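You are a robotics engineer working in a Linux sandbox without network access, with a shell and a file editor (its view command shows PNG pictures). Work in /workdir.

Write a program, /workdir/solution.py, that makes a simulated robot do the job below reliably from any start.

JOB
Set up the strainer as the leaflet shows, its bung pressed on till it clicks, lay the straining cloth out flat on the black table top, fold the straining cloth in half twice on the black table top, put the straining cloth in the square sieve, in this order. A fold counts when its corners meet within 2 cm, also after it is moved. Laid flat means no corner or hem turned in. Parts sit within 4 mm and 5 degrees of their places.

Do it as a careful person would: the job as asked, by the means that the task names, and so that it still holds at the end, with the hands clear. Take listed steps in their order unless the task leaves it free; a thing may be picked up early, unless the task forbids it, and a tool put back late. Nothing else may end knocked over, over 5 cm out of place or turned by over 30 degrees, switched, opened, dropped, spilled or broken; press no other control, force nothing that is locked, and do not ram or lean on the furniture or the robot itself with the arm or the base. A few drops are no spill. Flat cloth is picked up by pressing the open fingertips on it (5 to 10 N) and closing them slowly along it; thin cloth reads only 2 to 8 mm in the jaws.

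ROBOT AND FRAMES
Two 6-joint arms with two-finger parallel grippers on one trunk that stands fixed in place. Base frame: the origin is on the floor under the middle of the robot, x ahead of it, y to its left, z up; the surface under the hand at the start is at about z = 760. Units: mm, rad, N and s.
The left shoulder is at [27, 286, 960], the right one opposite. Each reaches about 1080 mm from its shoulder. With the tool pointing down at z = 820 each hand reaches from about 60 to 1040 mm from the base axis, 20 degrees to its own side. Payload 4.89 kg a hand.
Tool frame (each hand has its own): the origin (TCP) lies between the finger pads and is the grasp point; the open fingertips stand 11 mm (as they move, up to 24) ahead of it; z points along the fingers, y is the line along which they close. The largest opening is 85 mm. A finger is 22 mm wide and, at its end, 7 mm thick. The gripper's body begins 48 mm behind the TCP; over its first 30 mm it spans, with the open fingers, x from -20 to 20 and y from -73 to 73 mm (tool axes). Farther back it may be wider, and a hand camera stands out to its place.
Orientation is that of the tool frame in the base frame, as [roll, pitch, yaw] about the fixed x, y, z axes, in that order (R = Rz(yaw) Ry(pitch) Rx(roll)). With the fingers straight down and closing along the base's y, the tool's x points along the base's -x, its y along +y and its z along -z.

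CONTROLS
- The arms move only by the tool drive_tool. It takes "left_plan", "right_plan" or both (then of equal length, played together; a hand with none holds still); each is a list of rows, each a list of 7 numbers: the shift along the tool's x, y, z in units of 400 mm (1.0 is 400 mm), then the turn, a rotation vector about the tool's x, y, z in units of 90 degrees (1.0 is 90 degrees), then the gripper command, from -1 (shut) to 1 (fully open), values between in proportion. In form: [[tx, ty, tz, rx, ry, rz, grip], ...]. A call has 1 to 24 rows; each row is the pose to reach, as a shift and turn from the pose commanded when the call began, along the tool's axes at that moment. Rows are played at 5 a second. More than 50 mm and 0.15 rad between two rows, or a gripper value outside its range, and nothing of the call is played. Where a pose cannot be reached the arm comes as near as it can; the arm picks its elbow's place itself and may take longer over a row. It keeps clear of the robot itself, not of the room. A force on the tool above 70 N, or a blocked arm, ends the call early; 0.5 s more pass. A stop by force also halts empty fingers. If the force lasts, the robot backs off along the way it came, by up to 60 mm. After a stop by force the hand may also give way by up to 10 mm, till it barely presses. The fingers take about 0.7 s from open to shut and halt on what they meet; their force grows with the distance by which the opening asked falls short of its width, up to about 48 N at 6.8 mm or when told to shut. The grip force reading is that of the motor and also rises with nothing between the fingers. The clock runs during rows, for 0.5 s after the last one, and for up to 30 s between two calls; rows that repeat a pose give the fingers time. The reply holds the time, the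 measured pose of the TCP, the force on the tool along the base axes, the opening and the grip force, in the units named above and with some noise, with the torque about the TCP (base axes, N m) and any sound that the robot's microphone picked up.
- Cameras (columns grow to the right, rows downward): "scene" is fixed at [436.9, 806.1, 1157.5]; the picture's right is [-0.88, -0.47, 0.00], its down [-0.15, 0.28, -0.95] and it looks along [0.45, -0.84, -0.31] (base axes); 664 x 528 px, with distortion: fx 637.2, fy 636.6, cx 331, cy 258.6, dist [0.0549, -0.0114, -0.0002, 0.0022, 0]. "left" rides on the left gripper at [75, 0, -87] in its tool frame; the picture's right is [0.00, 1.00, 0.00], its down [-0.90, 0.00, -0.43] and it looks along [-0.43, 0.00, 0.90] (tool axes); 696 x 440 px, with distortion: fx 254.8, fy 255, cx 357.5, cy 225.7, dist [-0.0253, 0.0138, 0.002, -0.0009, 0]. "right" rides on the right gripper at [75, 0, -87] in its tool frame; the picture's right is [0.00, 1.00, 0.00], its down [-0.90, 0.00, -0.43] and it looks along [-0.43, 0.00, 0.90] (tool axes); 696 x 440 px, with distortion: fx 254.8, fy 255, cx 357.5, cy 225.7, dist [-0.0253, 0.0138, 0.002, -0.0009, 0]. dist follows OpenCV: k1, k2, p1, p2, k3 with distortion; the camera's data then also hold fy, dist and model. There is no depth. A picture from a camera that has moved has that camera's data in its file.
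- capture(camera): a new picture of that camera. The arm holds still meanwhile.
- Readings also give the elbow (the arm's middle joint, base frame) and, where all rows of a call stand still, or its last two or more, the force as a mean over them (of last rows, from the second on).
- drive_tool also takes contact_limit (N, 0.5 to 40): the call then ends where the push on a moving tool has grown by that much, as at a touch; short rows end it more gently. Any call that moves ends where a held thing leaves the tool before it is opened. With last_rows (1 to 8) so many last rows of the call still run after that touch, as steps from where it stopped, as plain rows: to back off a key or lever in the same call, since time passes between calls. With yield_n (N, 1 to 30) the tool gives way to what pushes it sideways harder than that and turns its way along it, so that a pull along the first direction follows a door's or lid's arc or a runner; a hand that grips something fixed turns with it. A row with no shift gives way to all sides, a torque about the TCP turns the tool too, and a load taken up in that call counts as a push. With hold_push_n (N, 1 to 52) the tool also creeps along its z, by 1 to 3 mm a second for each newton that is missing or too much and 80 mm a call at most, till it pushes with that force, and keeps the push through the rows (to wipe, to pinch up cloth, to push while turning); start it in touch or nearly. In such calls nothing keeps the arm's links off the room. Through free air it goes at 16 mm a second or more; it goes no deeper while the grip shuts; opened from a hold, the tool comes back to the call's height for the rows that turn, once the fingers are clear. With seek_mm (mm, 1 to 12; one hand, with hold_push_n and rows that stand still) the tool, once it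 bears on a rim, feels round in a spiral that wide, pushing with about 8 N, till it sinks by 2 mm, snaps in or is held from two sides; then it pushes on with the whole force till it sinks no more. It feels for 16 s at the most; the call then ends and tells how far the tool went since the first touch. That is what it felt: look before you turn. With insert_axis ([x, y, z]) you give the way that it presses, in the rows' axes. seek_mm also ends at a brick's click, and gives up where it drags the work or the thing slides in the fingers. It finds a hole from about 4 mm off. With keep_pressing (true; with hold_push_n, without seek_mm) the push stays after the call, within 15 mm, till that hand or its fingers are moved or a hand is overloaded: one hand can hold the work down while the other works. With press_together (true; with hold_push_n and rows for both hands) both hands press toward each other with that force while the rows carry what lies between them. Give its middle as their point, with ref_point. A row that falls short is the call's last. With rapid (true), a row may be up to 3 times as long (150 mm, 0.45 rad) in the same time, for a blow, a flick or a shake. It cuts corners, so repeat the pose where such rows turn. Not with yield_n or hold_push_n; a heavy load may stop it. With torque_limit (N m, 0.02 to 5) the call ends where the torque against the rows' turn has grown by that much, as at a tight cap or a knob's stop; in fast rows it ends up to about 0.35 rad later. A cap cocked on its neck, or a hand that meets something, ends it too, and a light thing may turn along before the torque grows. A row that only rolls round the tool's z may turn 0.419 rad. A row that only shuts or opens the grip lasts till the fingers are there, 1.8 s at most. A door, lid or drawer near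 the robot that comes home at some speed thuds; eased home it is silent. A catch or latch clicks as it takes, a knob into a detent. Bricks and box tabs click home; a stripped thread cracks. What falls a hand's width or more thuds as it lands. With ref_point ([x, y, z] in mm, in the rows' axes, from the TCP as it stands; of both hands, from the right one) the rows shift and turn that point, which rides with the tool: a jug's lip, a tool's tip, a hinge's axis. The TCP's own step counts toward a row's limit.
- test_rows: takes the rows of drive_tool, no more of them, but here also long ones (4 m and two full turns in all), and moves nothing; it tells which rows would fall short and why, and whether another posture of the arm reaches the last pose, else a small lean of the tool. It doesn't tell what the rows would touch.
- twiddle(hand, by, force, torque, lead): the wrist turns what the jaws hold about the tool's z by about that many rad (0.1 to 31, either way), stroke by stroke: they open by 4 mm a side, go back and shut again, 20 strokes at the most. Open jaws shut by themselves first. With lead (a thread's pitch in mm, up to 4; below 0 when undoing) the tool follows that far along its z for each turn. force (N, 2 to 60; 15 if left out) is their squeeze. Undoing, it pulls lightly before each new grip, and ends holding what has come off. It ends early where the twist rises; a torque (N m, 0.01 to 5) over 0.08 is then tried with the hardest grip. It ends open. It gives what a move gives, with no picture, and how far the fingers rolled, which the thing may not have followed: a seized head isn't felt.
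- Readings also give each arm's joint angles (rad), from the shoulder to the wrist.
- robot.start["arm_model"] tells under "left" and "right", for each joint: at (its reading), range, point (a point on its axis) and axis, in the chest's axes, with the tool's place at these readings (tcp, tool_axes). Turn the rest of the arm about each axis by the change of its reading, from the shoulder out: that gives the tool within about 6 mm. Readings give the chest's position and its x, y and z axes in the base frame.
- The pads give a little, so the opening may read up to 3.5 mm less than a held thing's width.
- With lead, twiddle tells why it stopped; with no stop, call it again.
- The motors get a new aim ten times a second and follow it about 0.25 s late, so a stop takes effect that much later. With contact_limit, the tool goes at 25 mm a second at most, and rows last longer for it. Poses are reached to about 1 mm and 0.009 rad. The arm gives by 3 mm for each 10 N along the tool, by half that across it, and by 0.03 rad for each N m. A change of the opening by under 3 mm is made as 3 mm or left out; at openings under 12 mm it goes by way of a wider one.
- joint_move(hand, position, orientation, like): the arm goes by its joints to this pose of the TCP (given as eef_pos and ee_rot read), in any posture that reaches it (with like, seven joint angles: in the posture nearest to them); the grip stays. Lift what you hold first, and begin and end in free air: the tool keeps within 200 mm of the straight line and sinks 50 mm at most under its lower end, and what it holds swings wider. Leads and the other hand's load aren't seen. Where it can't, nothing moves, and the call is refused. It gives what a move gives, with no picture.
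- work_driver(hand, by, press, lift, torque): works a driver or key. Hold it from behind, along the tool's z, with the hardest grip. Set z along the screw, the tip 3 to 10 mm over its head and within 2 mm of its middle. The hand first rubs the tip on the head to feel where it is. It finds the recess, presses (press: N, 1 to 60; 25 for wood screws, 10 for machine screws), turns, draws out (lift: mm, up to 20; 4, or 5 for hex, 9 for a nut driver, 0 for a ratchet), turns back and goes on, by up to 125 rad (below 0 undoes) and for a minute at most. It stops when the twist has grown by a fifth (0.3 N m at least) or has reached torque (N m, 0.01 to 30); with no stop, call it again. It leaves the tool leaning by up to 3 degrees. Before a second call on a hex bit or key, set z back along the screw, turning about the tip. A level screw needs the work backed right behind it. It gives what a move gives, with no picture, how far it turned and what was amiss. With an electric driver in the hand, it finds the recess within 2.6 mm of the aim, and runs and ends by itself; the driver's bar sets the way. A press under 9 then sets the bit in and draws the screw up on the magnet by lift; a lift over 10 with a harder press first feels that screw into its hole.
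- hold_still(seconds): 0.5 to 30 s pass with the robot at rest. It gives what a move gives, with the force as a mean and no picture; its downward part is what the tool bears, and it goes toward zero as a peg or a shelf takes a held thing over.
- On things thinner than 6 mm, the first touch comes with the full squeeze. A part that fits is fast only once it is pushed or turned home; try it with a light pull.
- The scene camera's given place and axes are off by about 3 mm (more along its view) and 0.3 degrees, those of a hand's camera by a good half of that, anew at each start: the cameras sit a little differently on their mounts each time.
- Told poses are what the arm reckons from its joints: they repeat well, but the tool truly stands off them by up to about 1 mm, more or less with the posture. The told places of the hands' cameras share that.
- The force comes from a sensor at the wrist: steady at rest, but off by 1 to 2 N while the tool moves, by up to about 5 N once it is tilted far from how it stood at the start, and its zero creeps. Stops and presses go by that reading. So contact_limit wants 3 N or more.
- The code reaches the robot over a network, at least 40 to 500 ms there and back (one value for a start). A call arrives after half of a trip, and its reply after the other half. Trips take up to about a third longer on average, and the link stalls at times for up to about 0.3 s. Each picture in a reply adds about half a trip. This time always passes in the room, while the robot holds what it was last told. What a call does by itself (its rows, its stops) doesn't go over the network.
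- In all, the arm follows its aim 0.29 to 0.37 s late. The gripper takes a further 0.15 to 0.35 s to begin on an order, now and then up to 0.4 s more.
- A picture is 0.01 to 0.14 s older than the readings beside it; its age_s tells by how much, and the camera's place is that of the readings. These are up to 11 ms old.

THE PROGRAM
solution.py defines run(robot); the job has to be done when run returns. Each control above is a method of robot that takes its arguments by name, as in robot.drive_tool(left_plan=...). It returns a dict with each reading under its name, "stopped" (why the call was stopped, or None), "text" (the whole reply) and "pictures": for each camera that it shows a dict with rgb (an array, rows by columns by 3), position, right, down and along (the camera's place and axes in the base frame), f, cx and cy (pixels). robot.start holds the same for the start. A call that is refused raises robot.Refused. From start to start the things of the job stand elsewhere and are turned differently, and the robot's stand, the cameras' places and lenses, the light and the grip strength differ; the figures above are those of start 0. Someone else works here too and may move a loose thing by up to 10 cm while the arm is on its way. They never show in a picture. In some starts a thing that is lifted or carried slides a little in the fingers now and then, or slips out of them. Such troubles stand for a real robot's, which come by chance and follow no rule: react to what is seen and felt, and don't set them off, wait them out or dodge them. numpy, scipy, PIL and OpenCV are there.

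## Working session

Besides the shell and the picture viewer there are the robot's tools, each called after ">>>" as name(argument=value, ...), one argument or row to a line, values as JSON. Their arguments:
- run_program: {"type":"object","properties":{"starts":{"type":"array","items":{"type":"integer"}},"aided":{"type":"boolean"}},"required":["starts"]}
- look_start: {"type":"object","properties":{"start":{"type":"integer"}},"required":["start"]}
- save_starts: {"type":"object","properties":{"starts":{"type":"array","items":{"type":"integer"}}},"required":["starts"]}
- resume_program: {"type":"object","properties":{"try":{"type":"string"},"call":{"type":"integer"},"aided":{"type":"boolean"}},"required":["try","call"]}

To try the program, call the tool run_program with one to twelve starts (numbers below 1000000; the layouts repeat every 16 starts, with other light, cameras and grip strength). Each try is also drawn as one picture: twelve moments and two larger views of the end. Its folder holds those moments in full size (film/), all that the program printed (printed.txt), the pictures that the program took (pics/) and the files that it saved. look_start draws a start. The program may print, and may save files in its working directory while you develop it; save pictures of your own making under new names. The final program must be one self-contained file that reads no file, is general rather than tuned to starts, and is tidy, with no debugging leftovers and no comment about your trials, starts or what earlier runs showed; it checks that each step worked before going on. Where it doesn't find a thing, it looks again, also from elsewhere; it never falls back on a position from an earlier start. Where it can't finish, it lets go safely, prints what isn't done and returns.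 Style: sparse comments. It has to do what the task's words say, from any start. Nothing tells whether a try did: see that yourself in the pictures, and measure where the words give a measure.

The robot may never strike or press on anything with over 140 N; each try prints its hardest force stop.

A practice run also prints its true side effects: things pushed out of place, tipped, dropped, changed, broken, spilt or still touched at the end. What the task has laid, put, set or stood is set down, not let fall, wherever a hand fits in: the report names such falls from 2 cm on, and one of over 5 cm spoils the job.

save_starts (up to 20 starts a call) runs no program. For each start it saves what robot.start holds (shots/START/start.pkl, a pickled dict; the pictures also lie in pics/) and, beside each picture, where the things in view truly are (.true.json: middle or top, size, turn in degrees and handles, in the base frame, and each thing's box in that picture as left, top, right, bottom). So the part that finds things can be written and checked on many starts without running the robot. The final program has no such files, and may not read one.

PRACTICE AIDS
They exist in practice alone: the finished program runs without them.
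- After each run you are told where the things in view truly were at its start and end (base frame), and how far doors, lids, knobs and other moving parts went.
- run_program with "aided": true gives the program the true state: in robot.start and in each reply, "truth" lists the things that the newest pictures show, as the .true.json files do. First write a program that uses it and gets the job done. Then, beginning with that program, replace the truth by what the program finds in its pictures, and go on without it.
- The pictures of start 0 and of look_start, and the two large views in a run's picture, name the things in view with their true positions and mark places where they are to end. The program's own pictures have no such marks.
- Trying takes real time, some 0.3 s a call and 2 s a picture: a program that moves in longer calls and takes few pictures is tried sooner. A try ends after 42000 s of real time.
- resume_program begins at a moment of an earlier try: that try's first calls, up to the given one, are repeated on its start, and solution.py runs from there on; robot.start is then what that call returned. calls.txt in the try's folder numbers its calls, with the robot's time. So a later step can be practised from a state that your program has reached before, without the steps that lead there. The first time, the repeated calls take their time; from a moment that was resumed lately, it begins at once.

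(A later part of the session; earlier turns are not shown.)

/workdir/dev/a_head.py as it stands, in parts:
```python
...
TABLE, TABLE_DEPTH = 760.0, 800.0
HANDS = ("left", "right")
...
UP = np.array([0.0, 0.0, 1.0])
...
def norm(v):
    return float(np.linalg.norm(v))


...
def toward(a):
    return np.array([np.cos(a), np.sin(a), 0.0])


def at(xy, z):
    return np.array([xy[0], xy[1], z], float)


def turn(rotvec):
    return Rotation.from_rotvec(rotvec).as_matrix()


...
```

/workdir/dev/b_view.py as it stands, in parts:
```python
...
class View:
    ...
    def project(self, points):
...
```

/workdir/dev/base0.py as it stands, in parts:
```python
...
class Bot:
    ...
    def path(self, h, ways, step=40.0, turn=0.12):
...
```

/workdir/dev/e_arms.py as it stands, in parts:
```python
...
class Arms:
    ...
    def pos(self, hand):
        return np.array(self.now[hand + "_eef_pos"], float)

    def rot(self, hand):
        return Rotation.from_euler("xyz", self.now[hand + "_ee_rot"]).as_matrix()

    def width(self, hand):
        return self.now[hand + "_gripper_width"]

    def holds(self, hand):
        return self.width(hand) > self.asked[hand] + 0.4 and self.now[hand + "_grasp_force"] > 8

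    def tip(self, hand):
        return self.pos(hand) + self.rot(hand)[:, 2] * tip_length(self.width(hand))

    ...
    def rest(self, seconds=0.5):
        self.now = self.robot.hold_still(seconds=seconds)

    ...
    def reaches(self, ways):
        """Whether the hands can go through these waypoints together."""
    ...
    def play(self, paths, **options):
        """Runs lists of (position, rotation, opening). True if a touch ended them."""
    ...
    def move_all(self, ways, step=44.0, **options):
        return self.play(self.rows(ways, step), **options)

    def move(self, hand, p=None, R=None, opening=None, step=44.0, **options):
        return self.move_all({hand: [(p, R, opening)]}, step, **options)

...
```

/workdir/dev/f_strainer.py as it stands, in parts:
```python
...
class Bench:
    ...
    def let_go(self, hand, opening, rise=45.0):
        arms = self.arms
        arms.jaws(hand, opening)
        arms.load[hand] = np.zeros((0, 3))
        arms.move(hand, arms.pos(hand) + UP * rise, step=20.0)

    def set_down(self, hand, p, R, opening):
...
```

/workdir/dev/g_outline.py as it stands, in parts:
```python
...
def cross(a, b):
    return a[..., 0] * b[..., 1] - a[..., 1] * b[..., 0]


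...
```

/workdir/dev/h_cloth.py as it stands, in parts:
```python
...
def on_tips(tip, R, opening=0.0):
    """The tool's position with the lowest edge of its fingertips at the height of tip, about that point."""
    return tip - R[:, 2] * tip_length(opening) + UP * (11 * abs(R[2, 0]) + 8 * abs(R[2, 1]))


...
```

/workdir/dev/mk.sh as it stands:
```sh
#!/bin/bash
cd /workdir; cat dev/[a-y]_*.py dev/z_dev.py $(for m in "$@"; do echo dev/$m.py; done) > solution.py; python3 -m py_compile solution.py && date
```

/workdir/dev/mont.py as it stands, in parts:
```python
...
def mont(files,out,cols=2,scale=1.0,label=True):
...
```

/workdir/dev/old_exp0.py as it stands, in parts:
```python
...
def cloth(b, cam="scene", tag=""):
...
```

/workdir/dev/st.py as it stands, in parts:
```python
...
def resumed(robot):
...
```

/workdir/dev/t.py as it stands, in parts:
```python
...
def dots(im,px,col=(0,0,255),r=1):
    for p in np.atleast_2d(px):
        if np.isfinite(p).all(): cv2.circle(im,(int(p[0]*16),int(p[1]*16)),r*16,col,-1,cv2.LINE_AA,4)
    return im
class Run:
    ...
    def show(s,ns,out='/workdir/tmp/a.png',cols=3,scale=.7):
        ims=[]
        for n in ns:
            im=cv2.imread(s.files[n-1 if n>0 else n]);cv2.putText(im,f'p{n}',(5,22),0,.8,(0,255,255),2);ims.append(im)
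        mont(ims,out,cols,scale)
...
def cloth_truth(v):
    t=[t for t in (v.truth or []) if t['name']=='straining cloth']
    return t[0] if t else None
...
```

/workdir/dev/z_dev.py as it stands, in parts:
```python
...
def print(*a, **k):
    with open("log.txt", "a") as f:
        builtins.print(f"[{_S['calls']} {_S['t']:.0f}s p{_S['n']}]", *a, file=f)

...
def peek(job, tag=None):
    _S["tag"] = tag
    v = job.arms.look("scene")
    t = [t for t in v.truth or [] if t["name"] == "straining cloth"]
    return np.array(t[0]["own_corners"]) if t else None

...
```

```bash
cd /workdir; dev/py <<'E'
r=Run('041_start13')
r.show([43,44,45,46,47,53],cols=3,scale=.8)
for n in (45,47,49,53):
    print([ {k:v for k,v in t.items() if k!='box'} for t in r[n].truth if t['name']=='support bar'][-1:])
E
sed -n '/^def bar_frame/,/^def sieve_frame/p' dev/c_parts.py | head -60
```

```text
[{'name': 'support bar', 'centre': [484.0, -3.0, 770.0], 'size': [241.0, 20.0, 11.0], 'yaw': -90.0, 'tilt': 90, 'foot_top_z': [760.0, 780.0]}]
[{'name': 'support bar', 'centre': [485.0, 9.0, 770.0], 'size': [241.0, 20.0, 11.0], 'yaw': -90.0, 'tilt': 90, 'foot_top_z': [760.0, 780.0]}]
[{'name': 'support bar', 'centre': [485.0, -1.0, 770.0], 'size': [241.0, 20.0, 11.0], 'yaw': -89.0, 'tilt': 90, 'foot_top_z': [760.0, 780.0]}]
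[{'name': 'support bar', 'centre': [484.0, 3.0, 770.0], 'size': [241.0, 20.0, 11.0], 'yaw': -90.0, 'tilt': 90, 'foot_top_z': [760.0, 780.0]}]
def bar_frame(pose):
    return turn(UP * pose[3]) @ turn([0, pose[4], 0])


def bar_outline(pose, view):
    """pose: the middle, yaw, pitch."""
    half = BAR_LENGTH / 2
    points, outward = [], []
    for s in (-1, 1):
        edge = [([x, s * BAR_WIDTH / 2], [0, s]) for x in np.arange(-102, 103, 4.0)]
        edge += [([s * half, y], [s, 0]) for y in np.arange(-7, 7.1, 1.4)]
        edge += [([e * (half - x), s * HEAD_WIDTH / 2], [0, s]) for x in (3, 4, 5) for e in (-1, 1)]
        points += [[*p, BAR_HEIGHT / 2] for p, _ in edge]
        outward += [[*d, 0] for _, d in edge]
    R = bar_frame(pose)
    points, outward = pose[:3] + np.array(points) @ R.T, np.array(outward) @ R.T
    points -= np.outer(((view.pos - points) * outward).sum(1) > 0, R[:, 2] * BAR_HEIGHT)
    return points, outward


def whiteness(view):
    return view.colour.min(2)


def greenness(view):
    return view.colour @ np.float32([-0.5, 1, -0.5])


def bar_clarity(view, pose):
    """How white a streak is, and how far it stands out from what lies beside it and beyond its ends."""
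    level, frame = np.log(whiteness(view) + 20), bar_frame(pose)

    def lightest(xs, ys):
        points = pose[:3] + box_corners(xs, ys, (0,)) @ frame.T
        return np.where(view.sees(points), view.sample(level, points), 0).reshape(len(xs), -1).max(1)

    xs = np.arange(-110, 111, 10.0)
    shaft, beside = lightest(xs, (-3, 0, 3)), lightest(xs, (-17, 17))
    if (shaft > 0).sum() < 10:
        return 0.0
    own = np.median(shaft[shaft > 0])
    stands_out = min(np.percentile((shaft - beside)[shaft > 0], 25), own - lightest((-142, 142), (-3, 0, 3)).max())
    return stands_out + min(own - np.percentile(level[view.clear > 0], 99), 0)


def search_bars(view, z, low=(200, -750), high=(1150, 750)):
    """Places and yaws of bar-sized white streaks."""
    grid = Grid(low, high, 2.0)
    plane = grid.plane(z)
    seen = view.sees(plane)
    level = cv2.GaussianBlur(np.log(view.sample(whiteness(view), plane) + 20), (0, 0), 1.0)

    def shifted(image, d):
        M = np.float32([[1, 0, -d[1] / grid.step], [0, 1, -d[0] / grid.step]])
        return cv2.warpAffine(image, M, image.shape[::-1], borderMode=cv2.BORDER_REPLICATE)

    seen = seen & (view.sample(np.maximum(view.tint(1), view.tint(2)), plane) < 0.07)
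    best, yaws = np.zeros(grid.shape, np.float32), np.zeros(grid.shape)
    for yaw in np.radians(np.arange(0, 180, 2.0)):
        d, n = toward(yaw)[:2], toward(yaw + np.pi / 2)[:2]
```

View /workdir/tmp/a.png

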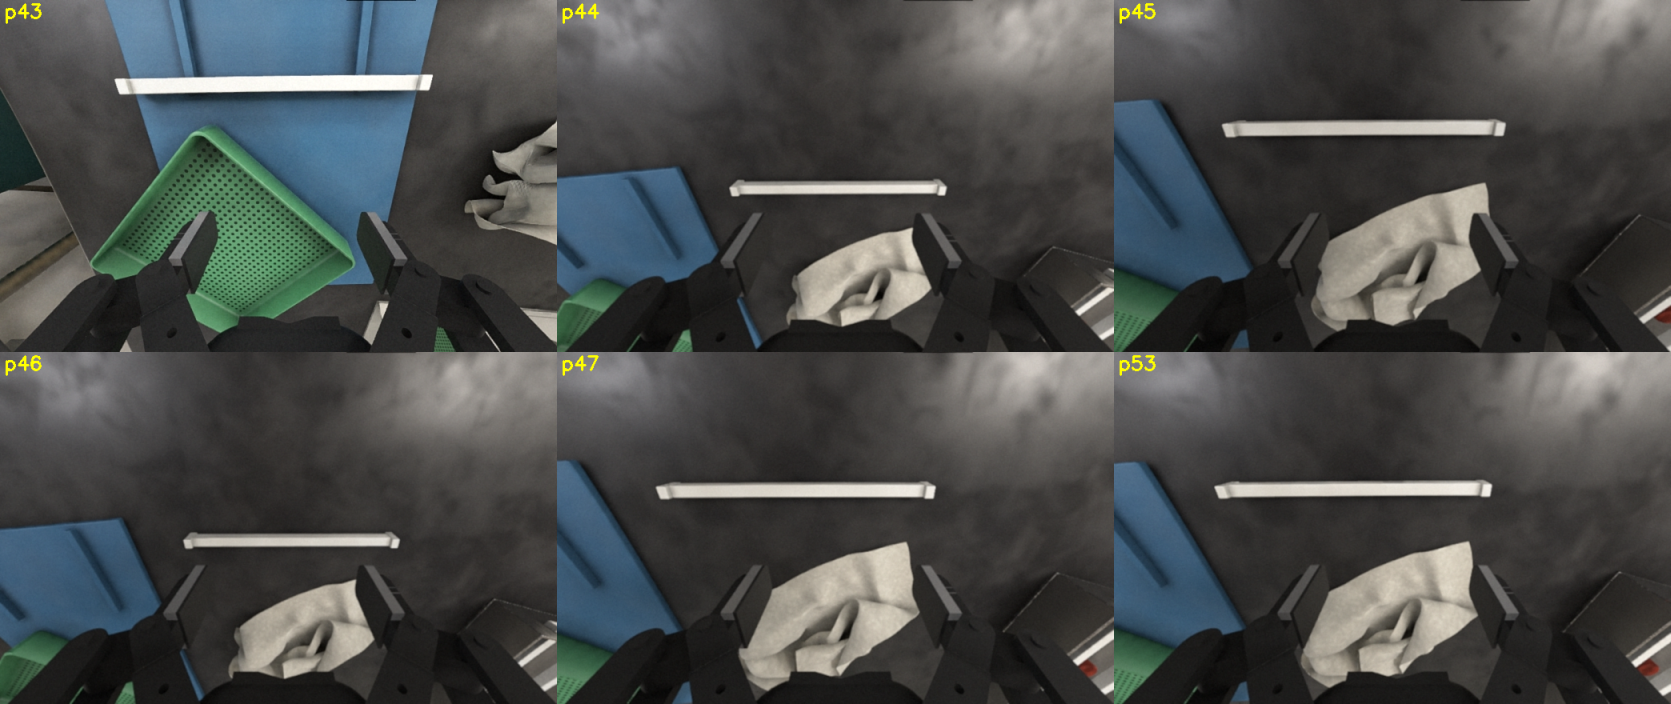

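```bash
cd /workdir; dev/py <<'E'
ims=[]
for s,ns in ((1,(55,62)),(3,(63,)),(5,(63,74)),(11,(55,60,65,70))):
    r=Run(f'041_start{s}')
    for n in ns:
        v=r[n];t=cloth_truth(v);K=np.array(t['own_corners'])
        im=bgr(v);dots(im,v.project(K),(0,0,255),2)
        c=v.project(np.array(t['centre']))
        im=cv2.resize(cv2.getRectSubPix(im,(220,280),(float(c[0]),float(c[1]))),None,fx=1.5,fy=1.5,interpolation=cv2.INTER_CUBIC)
        cv2.putText(im,f'{s} p{n}',(3,16),0,.6,(0,255,255),1);ims.append(im);print(s,n,K.astype(int).tolist())
mont(ims,'/workdir/tmp/a.png',5,1)
E
for s in 1 3 5 11; do grep -B3 -A0 "ACT pair" runs/041_start$s/log.txt | grep "truth\|ACT" | cut -c1-130; done | head -70
```

```text
1 55 [[482, 207, 1014], [503, -4, 1074], [507, 67, 796], [565, 205, 834]]
1 62 [[510, 243, 797], [503, 258, 1081], [503, -46, 1084], [519, -40, 808]]
3 63 [[619, 139, 818], [577, -115, 790], [593, -131, 1085], [615, 161, 1079]]
5 63 [[616, -198, 938], [556, -55, 1004], [594, 192, 1075], [569, 20, 834]]
5 74 [[597, -138, 804], [557, 105, 791], [552, 139, 1076], [517, -139, 1049]]
11 55 [[505, -41, 983], [573, -2, 816], [508, 145, 838], [527, 110, 1038]]
11 60 [[569, -45, 806], [539, 182, 797], [511, 179, 1086], [499, -50, 1036]]
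11 65 [[532, 199, 791], [507, 216, 1082], [503, -91, 1086], [543, -98, 803]]
11 70 [[533, 269, 1083], [499, 95, 848], [505, -160, 973], [514, 1, 950]]
[172 347s p50]    truth [[561, 29, 763], [708, 6, 761], [538, 109, 761], [362, 223, 761]] 797.0 0.56 [148 198 209 277]
[172 347s p50] ACT pair [490.82  -6.75] [707.73   5.98]
[192 393s p52]    truth [[548, 16, 767], [704, -1, 761], [539, 108, 761], [360, 213, 761]] 795.0 0.57 [157 197 207 272]
[192 393s p52] ACT pair [479.27  -5.94] [702.81  -1.61]
[212 440s p54]    truth [[533, 11, 761], [694, -13, 761], [540, 104, 761], [362, 217, 761]] 799.0 0.55 [162 193 210 267]
[212 440s p54] ACT pair [462.98  10.06] [693.71 -13.83]
[231 499s p57]    truth [[367, 213, 763], [344, 5, 761], [642, 72, 764], [618, 255, 761]] 795.0 0.62 [209 305 184 254]
[231 499s p57] ACT pair [344.96   4.38] [642.9  70.1]
[254 550s p61]    truth [[365, 214, 764], [347, -1, 761], [640, 67, 767], [618, 255, 761]] 791.0 0.63 [215 300 189 256]
[254 550s p61] ACT pair [346.45  -0.99] [640.28  66.87]
[194 356s p58]    truth [[744, -32, 761], [857, -81, 776], [890, 14, 762], [640, 73, 761]] 816.0 0.33 [124 101 256 147]
[194 356s p58] ACT pair [889.95  13.94] [639.95  73.21]
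[216 419s p60]    truth [[693, -73, 761], [750, -162, 789], [749, -80, 768], [648, 122, 761]] 813.0 0.32 [109  84 225 200]
[216 419s p60] ACT pair [768.45 -97.42] [648.94 119.41]
[236 470s p62]    truth [[687, -83, 761], [735, -176, 788], [736, -110, 772], [658, 128, 761]] 811.0 0.34 [108  67 250 212]
[236 470s p62] ACT pair [ 757.16 -116.  ] [658.9  125.42]
[299 610s p71]    truth [[449, 123, 761], [428, -90, 761], [730, -127, 765], [747, 181, 761]] 778.0 0.83 [214 304 308 303]
[299 610s p71] ACT pair [430.31 -88.84] [ 731.39 -129.33]
[322 663s p75]    truth [[474, 85, 761], [484, -133, 761], [722, -173, 764], [778, 113, 762]] 790.0 0.73 [218 241 291 305]
[322 663s p75] ACT pair [ 485.53 -130.49] [466.73 130.8 ]
[342 703s p77]    truth [[456, 78, 762], [470, -127, 761], [723, -170, 763], [761, 131, 762]] 787.0 0.74 [205 256 303 309]
[342 703s p77] ACT pair [761.73 131.05] [455.16 120.37]
[183 320s p54]    truth [[754, -77, 761], [856, -104, 765], [773, 38, 761], [611, -46, 761]] 817.0 0.34 [105 164 182 146]
[183 320s p54] ACT pair [610.16 -47.07] [803.61  73.06]
[203 369s p56]    truth [[752, -78, 761], [841, -104, 761], [711, 97, 761], [602, -64, 761]] 815.0 0.38 [ 92 239 194 150]
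[203 369s p56] ACT pair [603.25 -62.71] [738.59 115.22]
[223 415s p58]    truth [[751, -78, 761], [834, -105, 762], [707, 102, 761], [596, -65, 761]] 815.0 0.39 [ 87 242 200 155]
[223 415s p58] ACT pair [596.16 -64.32] [729.95 118.04]
[240 448s p60]    truth [[749, -85, 761], [888, -7, 761], [660, 176, 762], [585, -84, 765]] 805.0 0.56 [159 292 270 164]
[240 448s p60] ACT pair [887.52  -8.14] [658.69 175.02]
[260 493s p62]    truth [[772, -102, 761], [782, -71, 770], [594, 112, 770], [547, 52, 761]] 795.0 0.33 [ 33 262  76 272]
[260 493s p62] ACT pair [862.13 -27.66] [596.07 128.95]
[280 544s p65]    truth [[589, -195, 761], [637, -58, 768], [745, 170, 761], [473, 29, 762]] 780.0 0.75 [145 252 306 252]
[280 544s p65] ACT pair [ 591.92 -226.16] [473.31  27.66]
[300 586s p67]    truth [[559, -189, 761], [633, -53, 766], [741, 171, 761], [467, 24, 761]] 791.0 0.72 [154 248 310 232]
[300 586s p67] ACT pair [742.12 171.25] [468.65  22.29]
[323 629s p71]    truth [[564, -202, 761], [630, -50, 767], [740, 116, 776], [470, 39, 761]] 788.0 0.69 [165 199 281 258]
[323 629s p71] ACT pair [ 569.95 -205.58] [470.11  34.55]
[199 390s p57]    truth [[463, -44, 761], [640, -29, 761], [611, 120, 761], [413, 110, 761]] 799.0 0.56 [177 151 198 161]
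[199 390s p57] ACT pair [610.94 119.61] [383.99 141.76]
[211 405s p59]    truth [[463, -44, 761], [640, -29, 761], [611, 120, 761], [413, 110, 761]] 799.0 0.56 [177 151 198 161]
[211 405s p59] ACT pair [610.96 120.56] [384.18 143.07]
[233 466s p62]    truth [[572, -100, 761], [656, 174, 761], [363, 191, 767], [412, -69, 763]] 793.0 0.8 [286 293 264 162]
[233 466s p62] ACT pair [656.62 175.24] [364.33 192.83]
[253 520s p64]    truth [[582, -96, 761], [663, 177, 763], [363, 199, 765], [411, -69, 763]] 790.0 0.82 [284 300 272 173]
[253 520s p64] ACT pair [665.28 177.16] [363.88 199.22]
[289 626s p69]    truth [[651, 195, 761], [378, 182, 762], [458, -115, 766], [574, -106, 763]] 786.0 0.66 [273 307 116 310]
[289 626s p69] ACT pair [ 573.62 -106.44] [652.39 194.48]
[307 684s p72]    truth [[673, 277, 763], [416, 126, 761], [583, -138, 765], [578, 34, 762]] 787.0 0.68 [298 312 172 260]
[307 684s p72] ACT pair [ 583.99 -138.34] [418.95 125.67]
[327 723s p74]    truth [[655, 288, 765], [406, 111, 761], [575, -30, 786], [576, 35, 762]] 802.0 0.57 [305 221  69 265]
[327 723s p74] ACT pair [658.61 290.4 ] [407.2 112.9]
```

View /workdir/tmp/a.png

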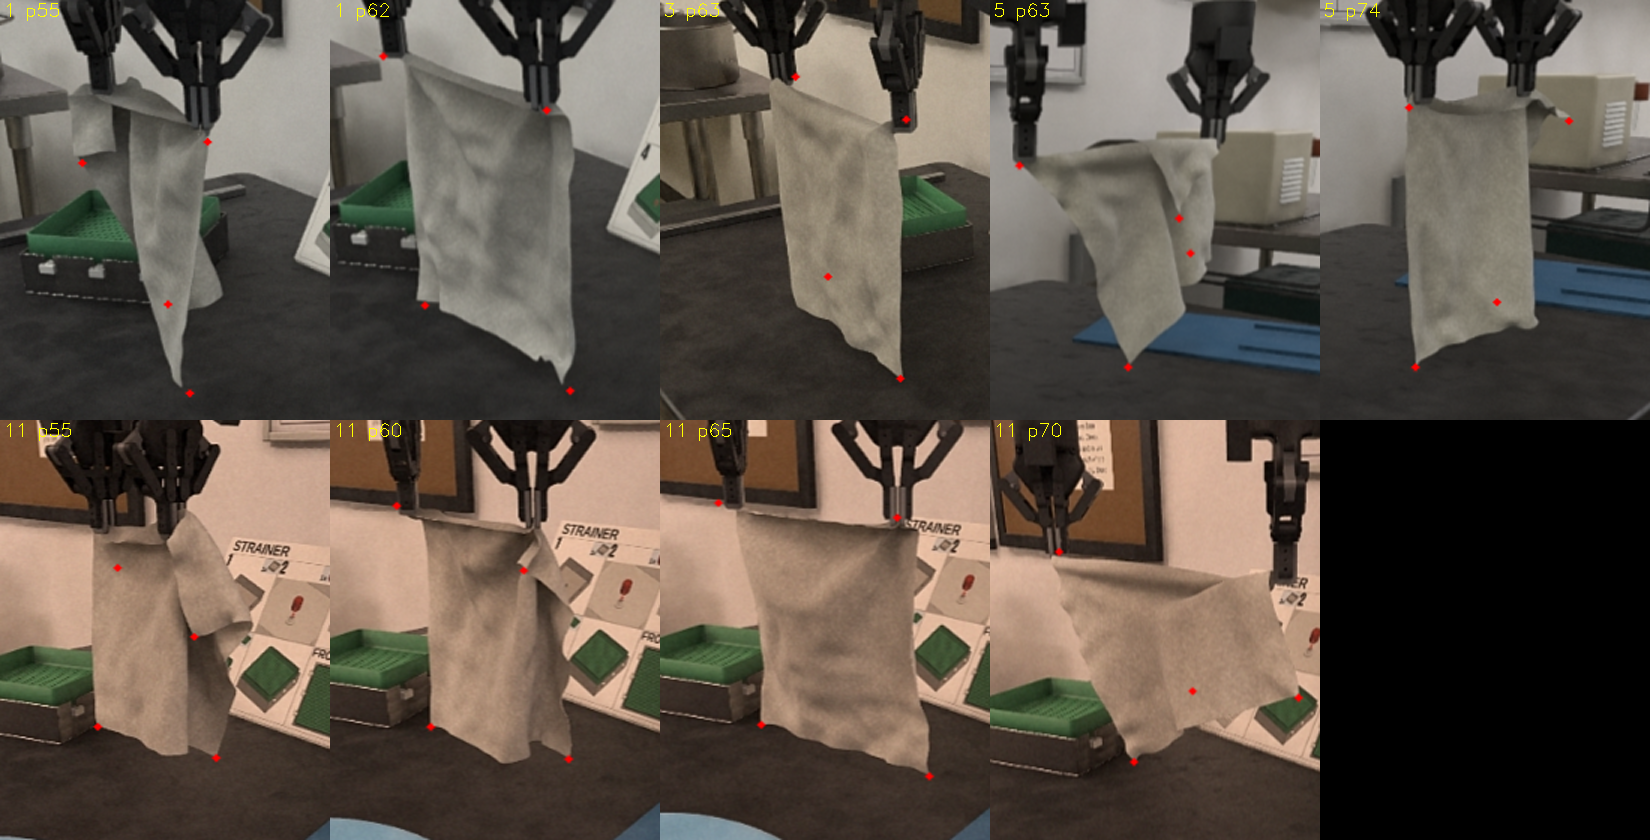

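```bash
cd /workdir; python3 - <<'E'
s=open('dev/e_arms.py').read()
s=s.replace('''        return self.width(hand) > self.asked[hand] + 0.4 and self.now[hand + "_grasp_force"] > 8
''','''        squeezes = self.asked[hand] == 0 or self.now[hand + "_grasp_force"] > 8
        return squeezes and self.width(hand) > self.asked[hand] + 0.4
''')
open('dev/e_arms.py','w').write(s)
s=open('dev/f_strainer.py').read()
s=s.replace('''        arms.move(hand, arms.pos(hand) + UP * rise, step=20.0)
''','''        arms.move(hand, arms.pos(hand) - arms.rot(hand)[:, 2] * rise, step=20.0)
''')
open('dev/f_strainer.py','w').write(s)
E
cat > dev/m11.py <<'E'

def main(robot):
    job = resumed(robot); a = job.arms
    a.asked = {h: 0.0 for h in HANDS}
    grips = {h: (at(a.tip(h) - (a.tip("left") + a.tip("right")) / 2, 0) * 0.985, a.rot(h)) for h in HANDS}
    edge = job.table.grid.xy[job.table.top][:, 0].min() - 4
    print("edge", edge)
    def ways(pts, way):
        out = {h: [] for h in HANDS}
        for h, (o, R) in grips.items():
            for x, z, lean in pts:
                T = turn(np.cross(UP, way) * lean) @ R
                out[h].append((on_tips(np.array([x, 30, TABLE + z]) + o, T), T, 0.0))
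        return out
    def go(pts, way, step=20.0): a.move_all(ways(pts, way), step)
    def report(tag):
        print(tag); peek(job, tag)
    B, F = toward(np.pi), toward(0)
    def tuck(way):
        s = way[0]; e = 500 + s * 130
        go([(e - s * 200, 310, 0), (e - s * 300, 240, 0), (e - s * 200, 170, 0), (e, 20, 0)], way)
        a.rest(3); report("tucked")
    def plain():
        go([(500, 200, 0), (740, 315, 0.45)], B); report("hang")
        go([(620, 252, 0.45), (390, 26, 0), (360, 10, 0)], B, 14.0); report("plain")
    def fling(rows, name):
        go([(450, 200, 0), (520, 320, 0.3)], B); a.rest(1); report("hang")
        a.play(ways(rows, B), rapid=True); report(name + " landed")
        go([(350, 15, 0)], B, 14.0); report(name)
    tuck(B); plain()
    tuck(B); fling([(660, 320, 0.3), (660, 320, 0.3), (560, 240, 0.3), (460, 140, 0.2), (410, 60, 0.1), (410, 60, 0.1)], "fling1")
    tuck(B); fling([(660, 320, 0.3), (560, 240, 0.3), (460, 140, 0.2), (410, 60, 0.1), (410, 60, 0.1)], "fling2")
    for lean in (0.0, 0.3, 0.5):
        print("reach", lean, [a.reaches(ways([(x, 320, lean), (x, 220, lean)], F)) for x in (edge + 30, edge, edge - 30, edge - 60)])
    go([(500, 315, 0)], F)
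    tuck(F)
    go([(520, 200, 0), (400, 320, 0.5), (edge - 45, 320, 0.5)], F); report("hang")
    go([(edge - 45, 215, 0.5)], F); report("low")
    go([(edge + 150, 90, 0.5), (edge + 290, 40, 0.2), (edge + 350, 15, 0)], F, 14.0); report("edge")
E
python3 dev/st.py 040_start9; dev/mk.sh stdata m11; sed -n 30,40p runs/040_start9/calls.txt; wc -l runs/040_start9/calls.txt
```

```text
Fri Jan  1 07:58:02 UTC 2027
30 50.8 s drive_tool
31 54.2 s drive_tool
32 56.9 s drive_tool
33 58.5 s drive_tool
34 60.8 s drive_tool
35 60.9 s capture
36 63.7 s drive_tool
37 63.8 s capture
38 66.7 s drive_tool
39 66.8 s capture
40 69.5 s drive_tool
221 runs/040_start9/calls.txt
```

>>> resume_program(
  try="040_start9",
  call=214,
  aided=true,
)

```text
start 9: the program ran to its end; ended at 523 s after 57 calls; force stops 0; side effects: st cloth is still touched; picture: runs/042_start9/film.png
truly, at the start (base frame, mm): straining pan middle [709.0, 381.0, 790.0], turned 85.0 degrees; support bar middle [436.0, -344.0, 781.0], turned -92.0 degrees; support bar middle [481.0, -345.0, 781.0], turned -92.0 degrees; support bar middle [527.0, -347.0, 781.0], turned -92.0 degrees; square sieve middle [721.0, -437.0, 786.0], turned -57.0 degrees; drain bung middle [530.0, 333.0, 772.0], turned -34.0 degrees; straining cloth middle [670.0, -17.0, 781.0], its own corners [[660.0, -47.0, 767.0], [764.0, -8.0, 774.0], [735.0, 29.0, 761.0], [525.0, -21.0, 761.0]], 28% lying open; black table top top [625.0, 50.0, 760.0], turned 0.0 degrees; square sieve top [721.0, -437.0, 772.0], turned -57.0 degrees; sieve board middle [603.0, -349.0, 768.0], turned -92.0 degrees; aluminium guide bar middle [650.0, 580.0, 769.0], turned -2.0 degrees; strainer leaflet middle [916.0, -45.0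, 893.0], turned -89.0 degrees
truly, at the end (base frame, mm): straining pan middle [709.0, 381.0, 790.0], turned 85.0 degrees; support bar middle [779.0, 376.0, 803.0], turned -95.0 degrees; support bar middle [709.0, 381.0, 803.0], turned -95.0 degrees; support bar middle [640.0, 385.0, 803.0], turned -95.0 degrees; square sieve middle [709.0, 380.0, 827.0], turned -95.0 degrees; straining cloth middle [439.0, 38.0, 762.0], its own corners [[272.0, -100.0, 768.0], [311.0, 213.0, 770.0], [537.0, 177.0, 785.0], [537.0, -119.0, 783.0]], 88% lying open; square sieve top [709.0, 380.0, 813.0], turned 85.0 degrees; sieve board middle [603.0, -349.0, 768.0], turned -92.0 degrees; strainer leaflet middle [916.0, -45.0, 893.0], turned -89.0 degrees; aluminium guide bar middle [650.0, 580.0, 769.0], turned -2.0 degrees
```

```bash
cd /workdir; cut -c1-200 runs/042_start9/log.txt; dev/py <<'E'
r=Run('042_start9');ims=[]
for n in range(1,len(r)+1):
    v=r[n];t=cloth_truth(v)
    if t is None: continue
    K=np.array(t['own_corners'])
    im=bgr(v);dots(im,v.project(K),(0,0,255),1)
    c=v.project(np.array(t['centre']))
    im=cv2.getRectSubPix(im,(300,240),(float(c[0]),float(c[1])))
    cv2.putText(im,f"{v.meta['tag']} p{n}",(3,16),0,.6,(0,255,255),1);ims.append(im)
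mont(ims,'/workdir/tmp/a.png',5,1)
E
```

```text
[0 0s p0] edge 203.0
[3 420s p0] tucked
[4 420s p1]    truth [[581, -128, 764], [595, 178, 761], [354, 177, 790], [354, -119, 790]] 792.0 0.82 [306 242 296 228]
[6 427s p1] hang
[7 427s p2]    truth [[738, -97, 788], [746, 204, 824], [722, 177, 1082], [722, -119, 1082]] 1098.0 0.14 [303 260 296 295]
[9 436s p2] plain
[10 436s p3]    truth [[649, -137, 761], [627, 165, 761], [344, 177, 780], [344, -118, 779]] 782.0 0.93 [302 283 295 306]
[13 451s p3] tucked
[14 451s p4]    truth [[578, -124, 764], [626, 184, 761], [354, 178, 790], [355, -118, 789]] 792.0 0.83 [311 273 296 224]
[16 457s p4] hang
[17 457s p5]    truth [[507, -98, 794], [495, 200, 839], [501, 178, 1089], [502, -118, 1088]] 1101.0 0.13 [301 251 296 294]
[18 459s p5] fling1 landed
[19 459s p6]    truth [[673, -125, 761], [669, 190, 761], [394, 176, 829], [394, -118, 828]] 834.0 0.85 [315 283 294 287]
[20 461s p6] fling1
[21 461s p7]    truth [[639, -136, 761], [642, 180, 761], [334, 177, 784], [335, -119, 784]] 787.0 0.93 [316 308 296 305]
[24 476s p7] tucked
[25 476s p8]    truth [[580, -125, 765], [627, 184, 761], [354, 176, 790], [355, -118, 789]] 792.0 0.83 [312 274 294 226]
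[27 482s p8] hang
[28 482s p9]    truth [[503, -97, 793], [499, 205, 838], [501, 177, 1089], [501, -117, 1088]] 1100.0 0.13 [305 252 294 295]
[29 484s p9] fling2 landed
[30 484s p10]    truth [[568, -111, 761], [621, 199, 761], [393, 177, 829], [394, -118, 829]] 834.0 0.7 [314 238 295 186]
[31 486s p10] fling2
[32 486s p11]    truth [[562, -126, 764], [609, 183, 761], [335, 177, 784], [335, -118, 784]] 786.0 0.84 [312 275 295 228]
[36 486s p11] reach 0.0 [True, True, True, True]
[40 486s p11] reach 0.3 [True, True, True, True]
[44 486s p11] reach 0.5 [True, True, True, True]
[48 503s p11] tucked
[49 503s p12]    truth [[414, -108, 761], [449, 206, 762], [615, 178, 790], [615, -118, 790]] 792.0 0.68 [315 170 296 203]
[51 512s p12] hang
[52 512s p13]    truth [[160, -123, 792], [157, 190, 814], [149, 176, 1101], [149, -118, 1102]] 1102.0 0.12 [313 287 294 310]
[53 514s p13] low
[54 514s p14]    truth [[150, -121, 692], [166, 192, 710], [149, 177, 997], [148, -118, 997]] 997.0 0.13 [313 287 295 305]
[56 522s p14] edge
[57 522s p15]    truth [[272, -100, 768], [311, 213, 770], [537, 177, 785], [537, -119, 783]] 786.0 0.88 [315 229 296 266]
```

View /workdir/tmp/a.png

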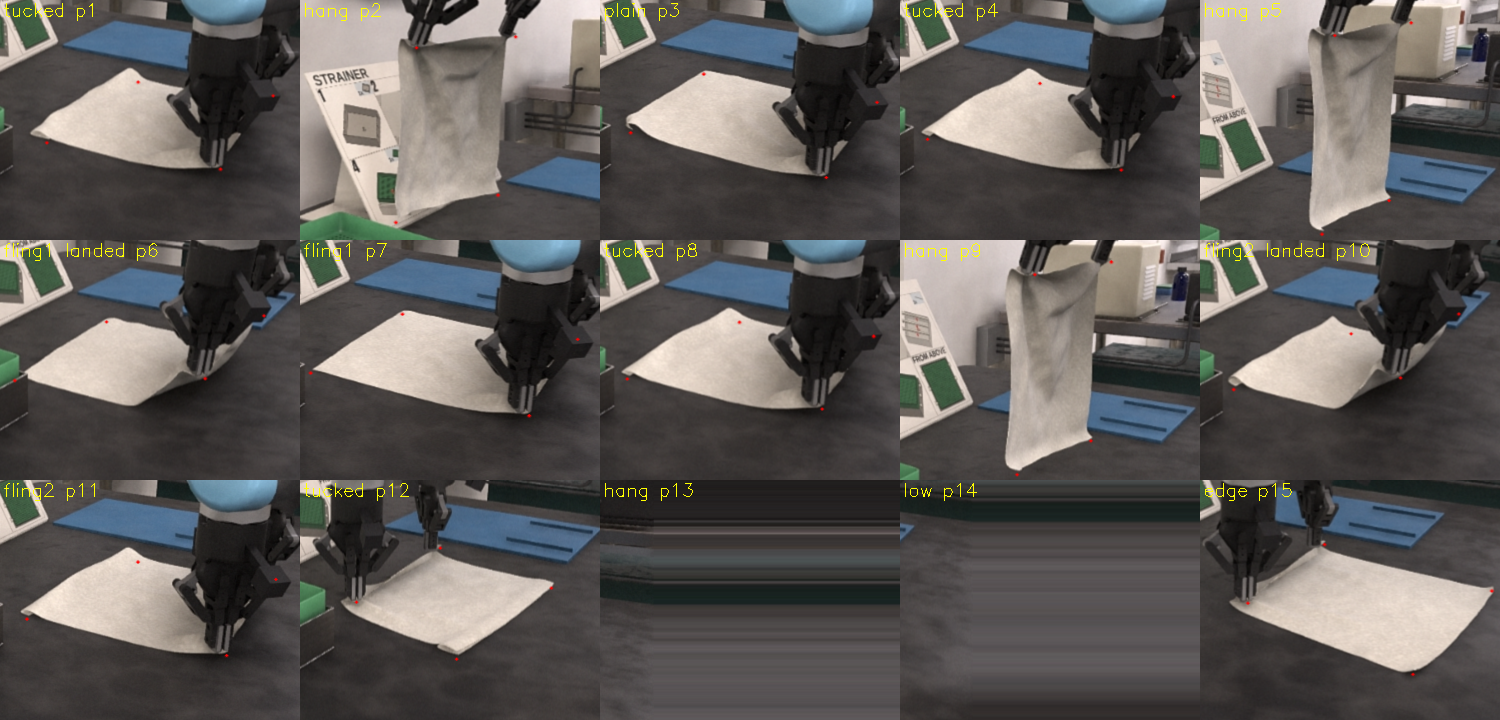

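```bash
cd /workdir; cat > dev/chain.py <<'E'
import numpy as np
def sim(rows,L,tau,drag,n=14,dt=0.001,mu=0.5,T=None):
    rows=np.array(rows,float)/1000;L/=1000;l=L/n
    ts=np.arange(len(rows))*0.2
    x=np.stack([np.full(n+1,rows[0,0]),rows[0,1]-l*np.arange(n+1)],1);v=np.zeros_like(x)
    f1=f2=rows[0].copy();first=None;back=0;low=1
    for k in range(int((ts[-1]+0.6)/dt)):
        t=k*dt;aim=np.array([np.interp(t,ts,rows[:,i]) for i in (0,1)])
        f1=f1+(aim-f1)*dt/tau;f2=f2+(f1-f2)*dt/tau
        d=np.gradient(x,axis=0);d/=np.linalg.norm(d,axis=1,keepdims=True);nn=np.stack([-d[:,1],d[:,0]],1)
        vn=(v*nn).sum(1,keepdims=True)
        v+=dt*(np.array([0,-9.81])-drag*vn*np.abs(vn)*nn-0.3*v)
        y=x+v*dt;y[0]=f2
        for _ in range(6):
            for par in (0,1):
                i=np.arange(par,n,2);e=y[i+1]-y[i];m=np.linalg.norm(e,axis=1,keepdims=True);c=e*(1-l/m)
                w=np.where(i==0,0,.5)[:,None];y[i]+=c*w;y[i+1]-=c*(1-w)
        y[1:-1]+=0.0006*(y[2:]+y[:-2]-2*y[1:-1])
        back=max(back,y[-1,0])
        if y[:,1].min()<0:
            e=y[-1]-y[-3]
            return dict(t=round(t,2),incl=round(np.degrees(np.arctan2(e[0],-e[1]))),vx=round(v[-1,0],2),hem=round(y[-1,0]*1000),back=round(back*1000),hand=(f2*1000).round().tolist())
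        v=(y-x)/dt;x=y
if __name__=='__main__':
    P={'fling1':[(520,320),(660,320),(660,320),(560,240),(460,140),(410,60),(410,60)],
       'fling2':[(520,320),(660,320),(560,240),(460,140),(410,60),(410,60)],
       'small':[(550,330),(650,330),(650,320),(560,220),(470,110),(420,50),(420,50)],
       'fast':[(550,330),(650,330),(650,315),(570,200),(470,90),(420,50),(420,50)],
       'nopulse':[(680,315),(560,240),(460,140),(410,60),(410,60)]}
    for k,r in P.items():
        for tau,drag in ((0.05,0),(0.12,0),(0.05,4),(0.12,4)):
            print(k,tau,drag,sim(r,290,tau,drag))
E
python3 dev/chain.py
```

```text
fling1 0.05 0 {'t': 0.77, 'incl': 56, 'vx': np.float64(-0.84), 'hem': 729, 'back': 791, 'hand': [523.0, 203.0]}
fling1 0.12 0 {'t': 0.81, 'incl': 38, 'vx': np.float64(-0.42), 'hem': 726, 'back': 743, 'hand': [560.0, 238.0]}
fling1 0.05 4 {'t': 0.72, 'incl': 52, 'vx': np.float64(-0.39), 'hem': 726, 'back': 741, 'hand': [547.0, 225.0]}
fling1 0.12 4 {'t': 0.74, 'incl': 31, 'vx': np.float64(0.04), 'hem': 708, 'back': 708, 'hand': [587.0, 263.0]}
fling2 0.05 0 {'t': 0.43, 'incl': -44, 'vx': np.float64(1.04), 'hem': 614, 'back': 614, 'hand': [589.0, 265.0]}
fling2 0.12 0 {'t': 0.47, 'incl': -22, 'vx': np.float64(0.7), 'hem': 584, 'back': 584, 'hand': [590.0, 285.0]}
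fling2 0.05 4 {'t': 0.42, 'incl': -43, 'vx': np.float64(0.66), 'hem': 583, 'back': 583, 'hand': [593.0, 268.0]}
fling2 0.12 4 {'t': 0.47, 'incl': -22, 'vx': np.float64(0.53), 'hem': 573, 'back': 573, 'hand': [590.0, 285.0]}
small 0.05 0 {'t': 0.68, 'incl': 40, 'vx': np.float64(-0.25), 'hem': 744, 'back': 752, 'hand': [567.0, 227.0]}
small 0.12 0 {'t': 0.71, 'incl': 28, 'vx': np.float64(0.12), 'hem': 710, 'back': 710, 'hand': [596.0, 266.0]}
small 0.05 4 {'t': 0.59, 'incl': 28, 'vx': np.float64(0.25), 'hem': 711, 'back': 711, 'hand': [604.0, 269.0]}
small 0.12 4 {'t': 0.66, 'incl': 14, 'vx': np.float64(0.28), 'hem': 678, 'back': 678, 'hand': [608.0, 281.0]}
fast 0.05 0 {'t': 0.62, 'incl': 41, 'vx': np.float64(0.02), 'hem': 753, 'back': 753, 'hand': [598.0, 240.0]}
fast 0.12 0 {'t': 0.65, 'incl': 20, 'vx': np.float64(0.36), 'hem': 696, 'back': 696, 'hand': [616.0, 278.0]}
fast 0.05 4 {'t': 0.54, 'incl': 17, 'vx': np.float64(0.54), 'hem': 687, 'back': 687, 'hand': [627.0, 283.0]}
fast 0.12 4 {'t': 0.62, 'incl': 8, 'vx': np.float64(0.37), 'hem': 664, 'back': 664, 'hand': [620.0, 287.0]}
nopulse 0.05 0 {'t': 0.17, 'incl': 0, 'vx': np.float64(-0.0), 'hem': 680, 'back': 680, 'hand': [630.0, 284.0]}
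nopulse 0.12 0 {'t': 0.26, 'incl': 3, 'vx': np.float64(-0.0), 'hem': 680, 'back': 680, 'hand': [634.0, 286.0]}
nopulse 0.05 4 {'t': 0.17, 'incl': 0, 'vx': np.float64(-0.0), 'hem': 680, 'back': 680, 'hand': [630.0, 284.0]}
nopulse 0.12 4 {'t': 0.26, 'incl': 3, 'vx': np.float64(-0.0), 'hem': 680, 'back': 680, 'hand': [634.0, 286.0]}
```

```bash
cd /workdir; cat > tmp/c.py <<'E'
import sys;sys.path.insert(0,'dev')
from chain import *
P={'A':(290,[(520,340),(660,340),(660,340),(550,250),(450,150),(410,60),(410,60)]),
   'B':(290,[(510,335),(655,335),(655,335),(530,265),(430,160),(400,60),(400,60)]),
   'C':(290,[(520,330),(660,340),(660,350),(560,250),(470,135),(420,60),(420,60)]),
   'D':(140,[(130,175),(200,175),(110,150),(50,60),(30,30),(30,30)]),
   'E':(140,[(100,180),(200,180),(100,140),(40,50),(30,30),(30,30)]),
   'F':(140,[(100,175),(200,175),(200,175),(110,100),(40,30),(30,30)]),
   'G':(140,[(90,180),(210,190),(110,170),(40,40),(30,30),(30,30)]),
   'H':(140,[(240,175),(110,125),(40,40),(30,30),(30,30)]),
   }
for k,(L,r) in P.items():
    for tau,drag in ((0.05,0),(0.12,0),(0.08,2),(0.12,4)):
        print(k,tau,drag,sim(r,L,tau,drag))
E
python3 tmp/c.py
```

```text
A 0.05 0 {'t': 0.79, 'incl': 57, 'vx': np.float64(-0.99), 'hem': 708, 'back': 790, 'hand': [505.0, 204.0]}
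A 0.12 0 {'t': 0.84, 'incl': 39, 'vx': np.float64(-0.61), 'hem': 706, 'back': 742, 'hand': [539.0, 236.0]}
A 0.08 2 {'t': 0.8, 'incl': 48, 'vx': np.float64(-0.62), 'hem': 708, 'back': 746, 'hand': [527.0, 225.0]}
A 0.12 4 {'t': 0.81, 'incl': 38, 'vx': np.float64(-0.3), 'hem': 698, 'back': 707, 'hand': [554.0, 251.0]}
B 0.05 0 {'t': 0.81, 'incl': 56, 'vx': np.float64(-1.13), 'hem': 675, 'back': 784, 'hand': [473.0, 203.0]}
B 0.12 0 {'t': 0.87, 'incl': 42, 'vx': np.float64(-0.77), 'hem': 679, 'back': 738, 'hand': [511.0, 234.0]}
B 0.08 2 {'t': 0.83, 'incl': 48, 'vx': np.float64(-0.76), 'hem': 678, 'back': 741, 'hand': [494.0, 221.0]}
B 0.12 4 {'t': 0.85, 'incl': 39, 'vx': np.float64(-0.47), 'hem': 676, 'back': 702, 'hand': [521.0, 244.0]}
C 0.05 0 {'t': 0.78, 'incl': 59, 'vx': np.float64(-0.86), 'hem': 728, 'back': 793, 'hand': [523.0, 202.0]}
C 0.12 0 {'t': 0.83, 'incl': 39, 'vx': np.float64(-0.51), 'hem': 719, 'back': 745, 'hand': [554.0, 238.0]}
C 0.08 2 {'t': 0.79, 'incl': 48, 'vx': np.float64(-0.51), 'hem': 723, 'back': 749, 'hand': [545.0, 227.0]}
C 0.12 4 {'t': 0.8, 'incl': 36, 'vx': np.float64(-0.2), 'hem': 705, 'back': 710, 'hand': [568.0, 254.0]}
D 0.05 0 {'t': 0.6, 'incl': 64, 'vx': np.float64(-0.86), 'hem': 167, 'back': 230, 'hand': [81.0, 104.0]}
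D 0.12 0 {'t': 0.63, 'incl': 26, 'vx': np.float64(-0.56), 'hem': 164, 'back': 201, 'hand': [109.0, 128.0]}
D 0.08 2 {'t': 0.61, 'incl': 38, 'vx': np.float64(-0.66), 'hem': 169, 'back': 215, 'hand': [97.0, 119.0]}
D 0.12 4 {'t': 0.63, 'incl': 26, 'vx': np.float64(-0.47), 'hem': 164, 'back': 196, 'hand': [109.0, 128.0]}
E 0.05 0 {'t': 0.62, 'incl': 97, 'vx': np.float64(-0.75), 'hem': 157, 'back': 233, 'hand': [65.0, 86.0]}
E 0.12 0 {'t': 0.64, 'incl': 32, 'vx': np.float64(-0.6), 'hem': 167, 'back': 203, 'hand': [99.0, 122.0]}
E 0.08 2 {'t': 0.61, 'incl': 48, 'vx': np.float64(-0.69), 'hem': 172, 'back': 218, 'hand': [86.0, 109.0]}
E 0.12 4 {'t': 0.63, 'incl': 33, 'vx': np.float64(-0.47), 'hem': 167, 'back': 194, 'hand': [100.0, 123.0]}
F 0.05 0 {'t': 0.68, 'incl': 72, 'vx': np.float64(-1.09), 'hem': 201, 'back': 287, 'hand': [119.0, 107.0]}
F 0.12 0 {'t': 0.74, 'incl': 41, 'vx': np.float64(-0.71), 'hem': 197, 'back': 241, 'hand': [138.0, 125.0]}
F 0.08 2 {'t': 0.71, 'incl': 55, 'vx': np.float64(-0.75), 'hem': 203, 'back': 256, 'hand': [128.0, 114.0]}
F 0.12 4 {'t': 0.74, 'incl': 37, 'vx': np.float64(-0.51), 'hem': 199, 'back': 229, 'hand': [138.0, 125.0]}
G 0.05 0 {'t': 0.65, 'incl': 115, 'vx': np.float64(-0.7), 'hem': 157, 'back': 247, 'hand': [58.0, 71.0]}
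G 0.12 0 {'t': 0.67, 'incl': 38, 'vx': np.float64(-0.74), 'hem': 166, 'back': 218, 'hand': [94.0, 119.0]}
G 0.08 2 {'t': 0.65, 'incl': 50, 'vx': np.float64(-0.75), 'hem': 174, 'back': 233, 'hand': [79.0, 102.0]}
G 0.12 4 {'t': 0.67, 'incl': 36, 'vx': np.float64(-0.55), 'hem': 166, 'back': 206, 'hand': [94.0, 120.0]}
H 0.05 0 {'t': 0.32, 'incl': 68, 'vx': np.float64(-0.86), 'hem': 173, 'back': 240, 'hand': [107.0, 111.0]}
H 0.12 0 {'t': 0.36, 'incl': 30, 'vx': np.float64(-0.62), 'hem': 194, 'back': 240, 'hand': [147.0, 131.0]}
H 0.08 2 {'t': 0.34, 'incl': 44, 'vx': np.float64(-0.67), 'hem': 190, 'back': 240, 'hand': [127.0, 122.0]}
H 0.12 4 {'t': 0.37, 'incl': 28, 'vx': np.float64(-0.53), 'hem': 196, 'back': 240, 'hand': [145.0, 130.0]}
```

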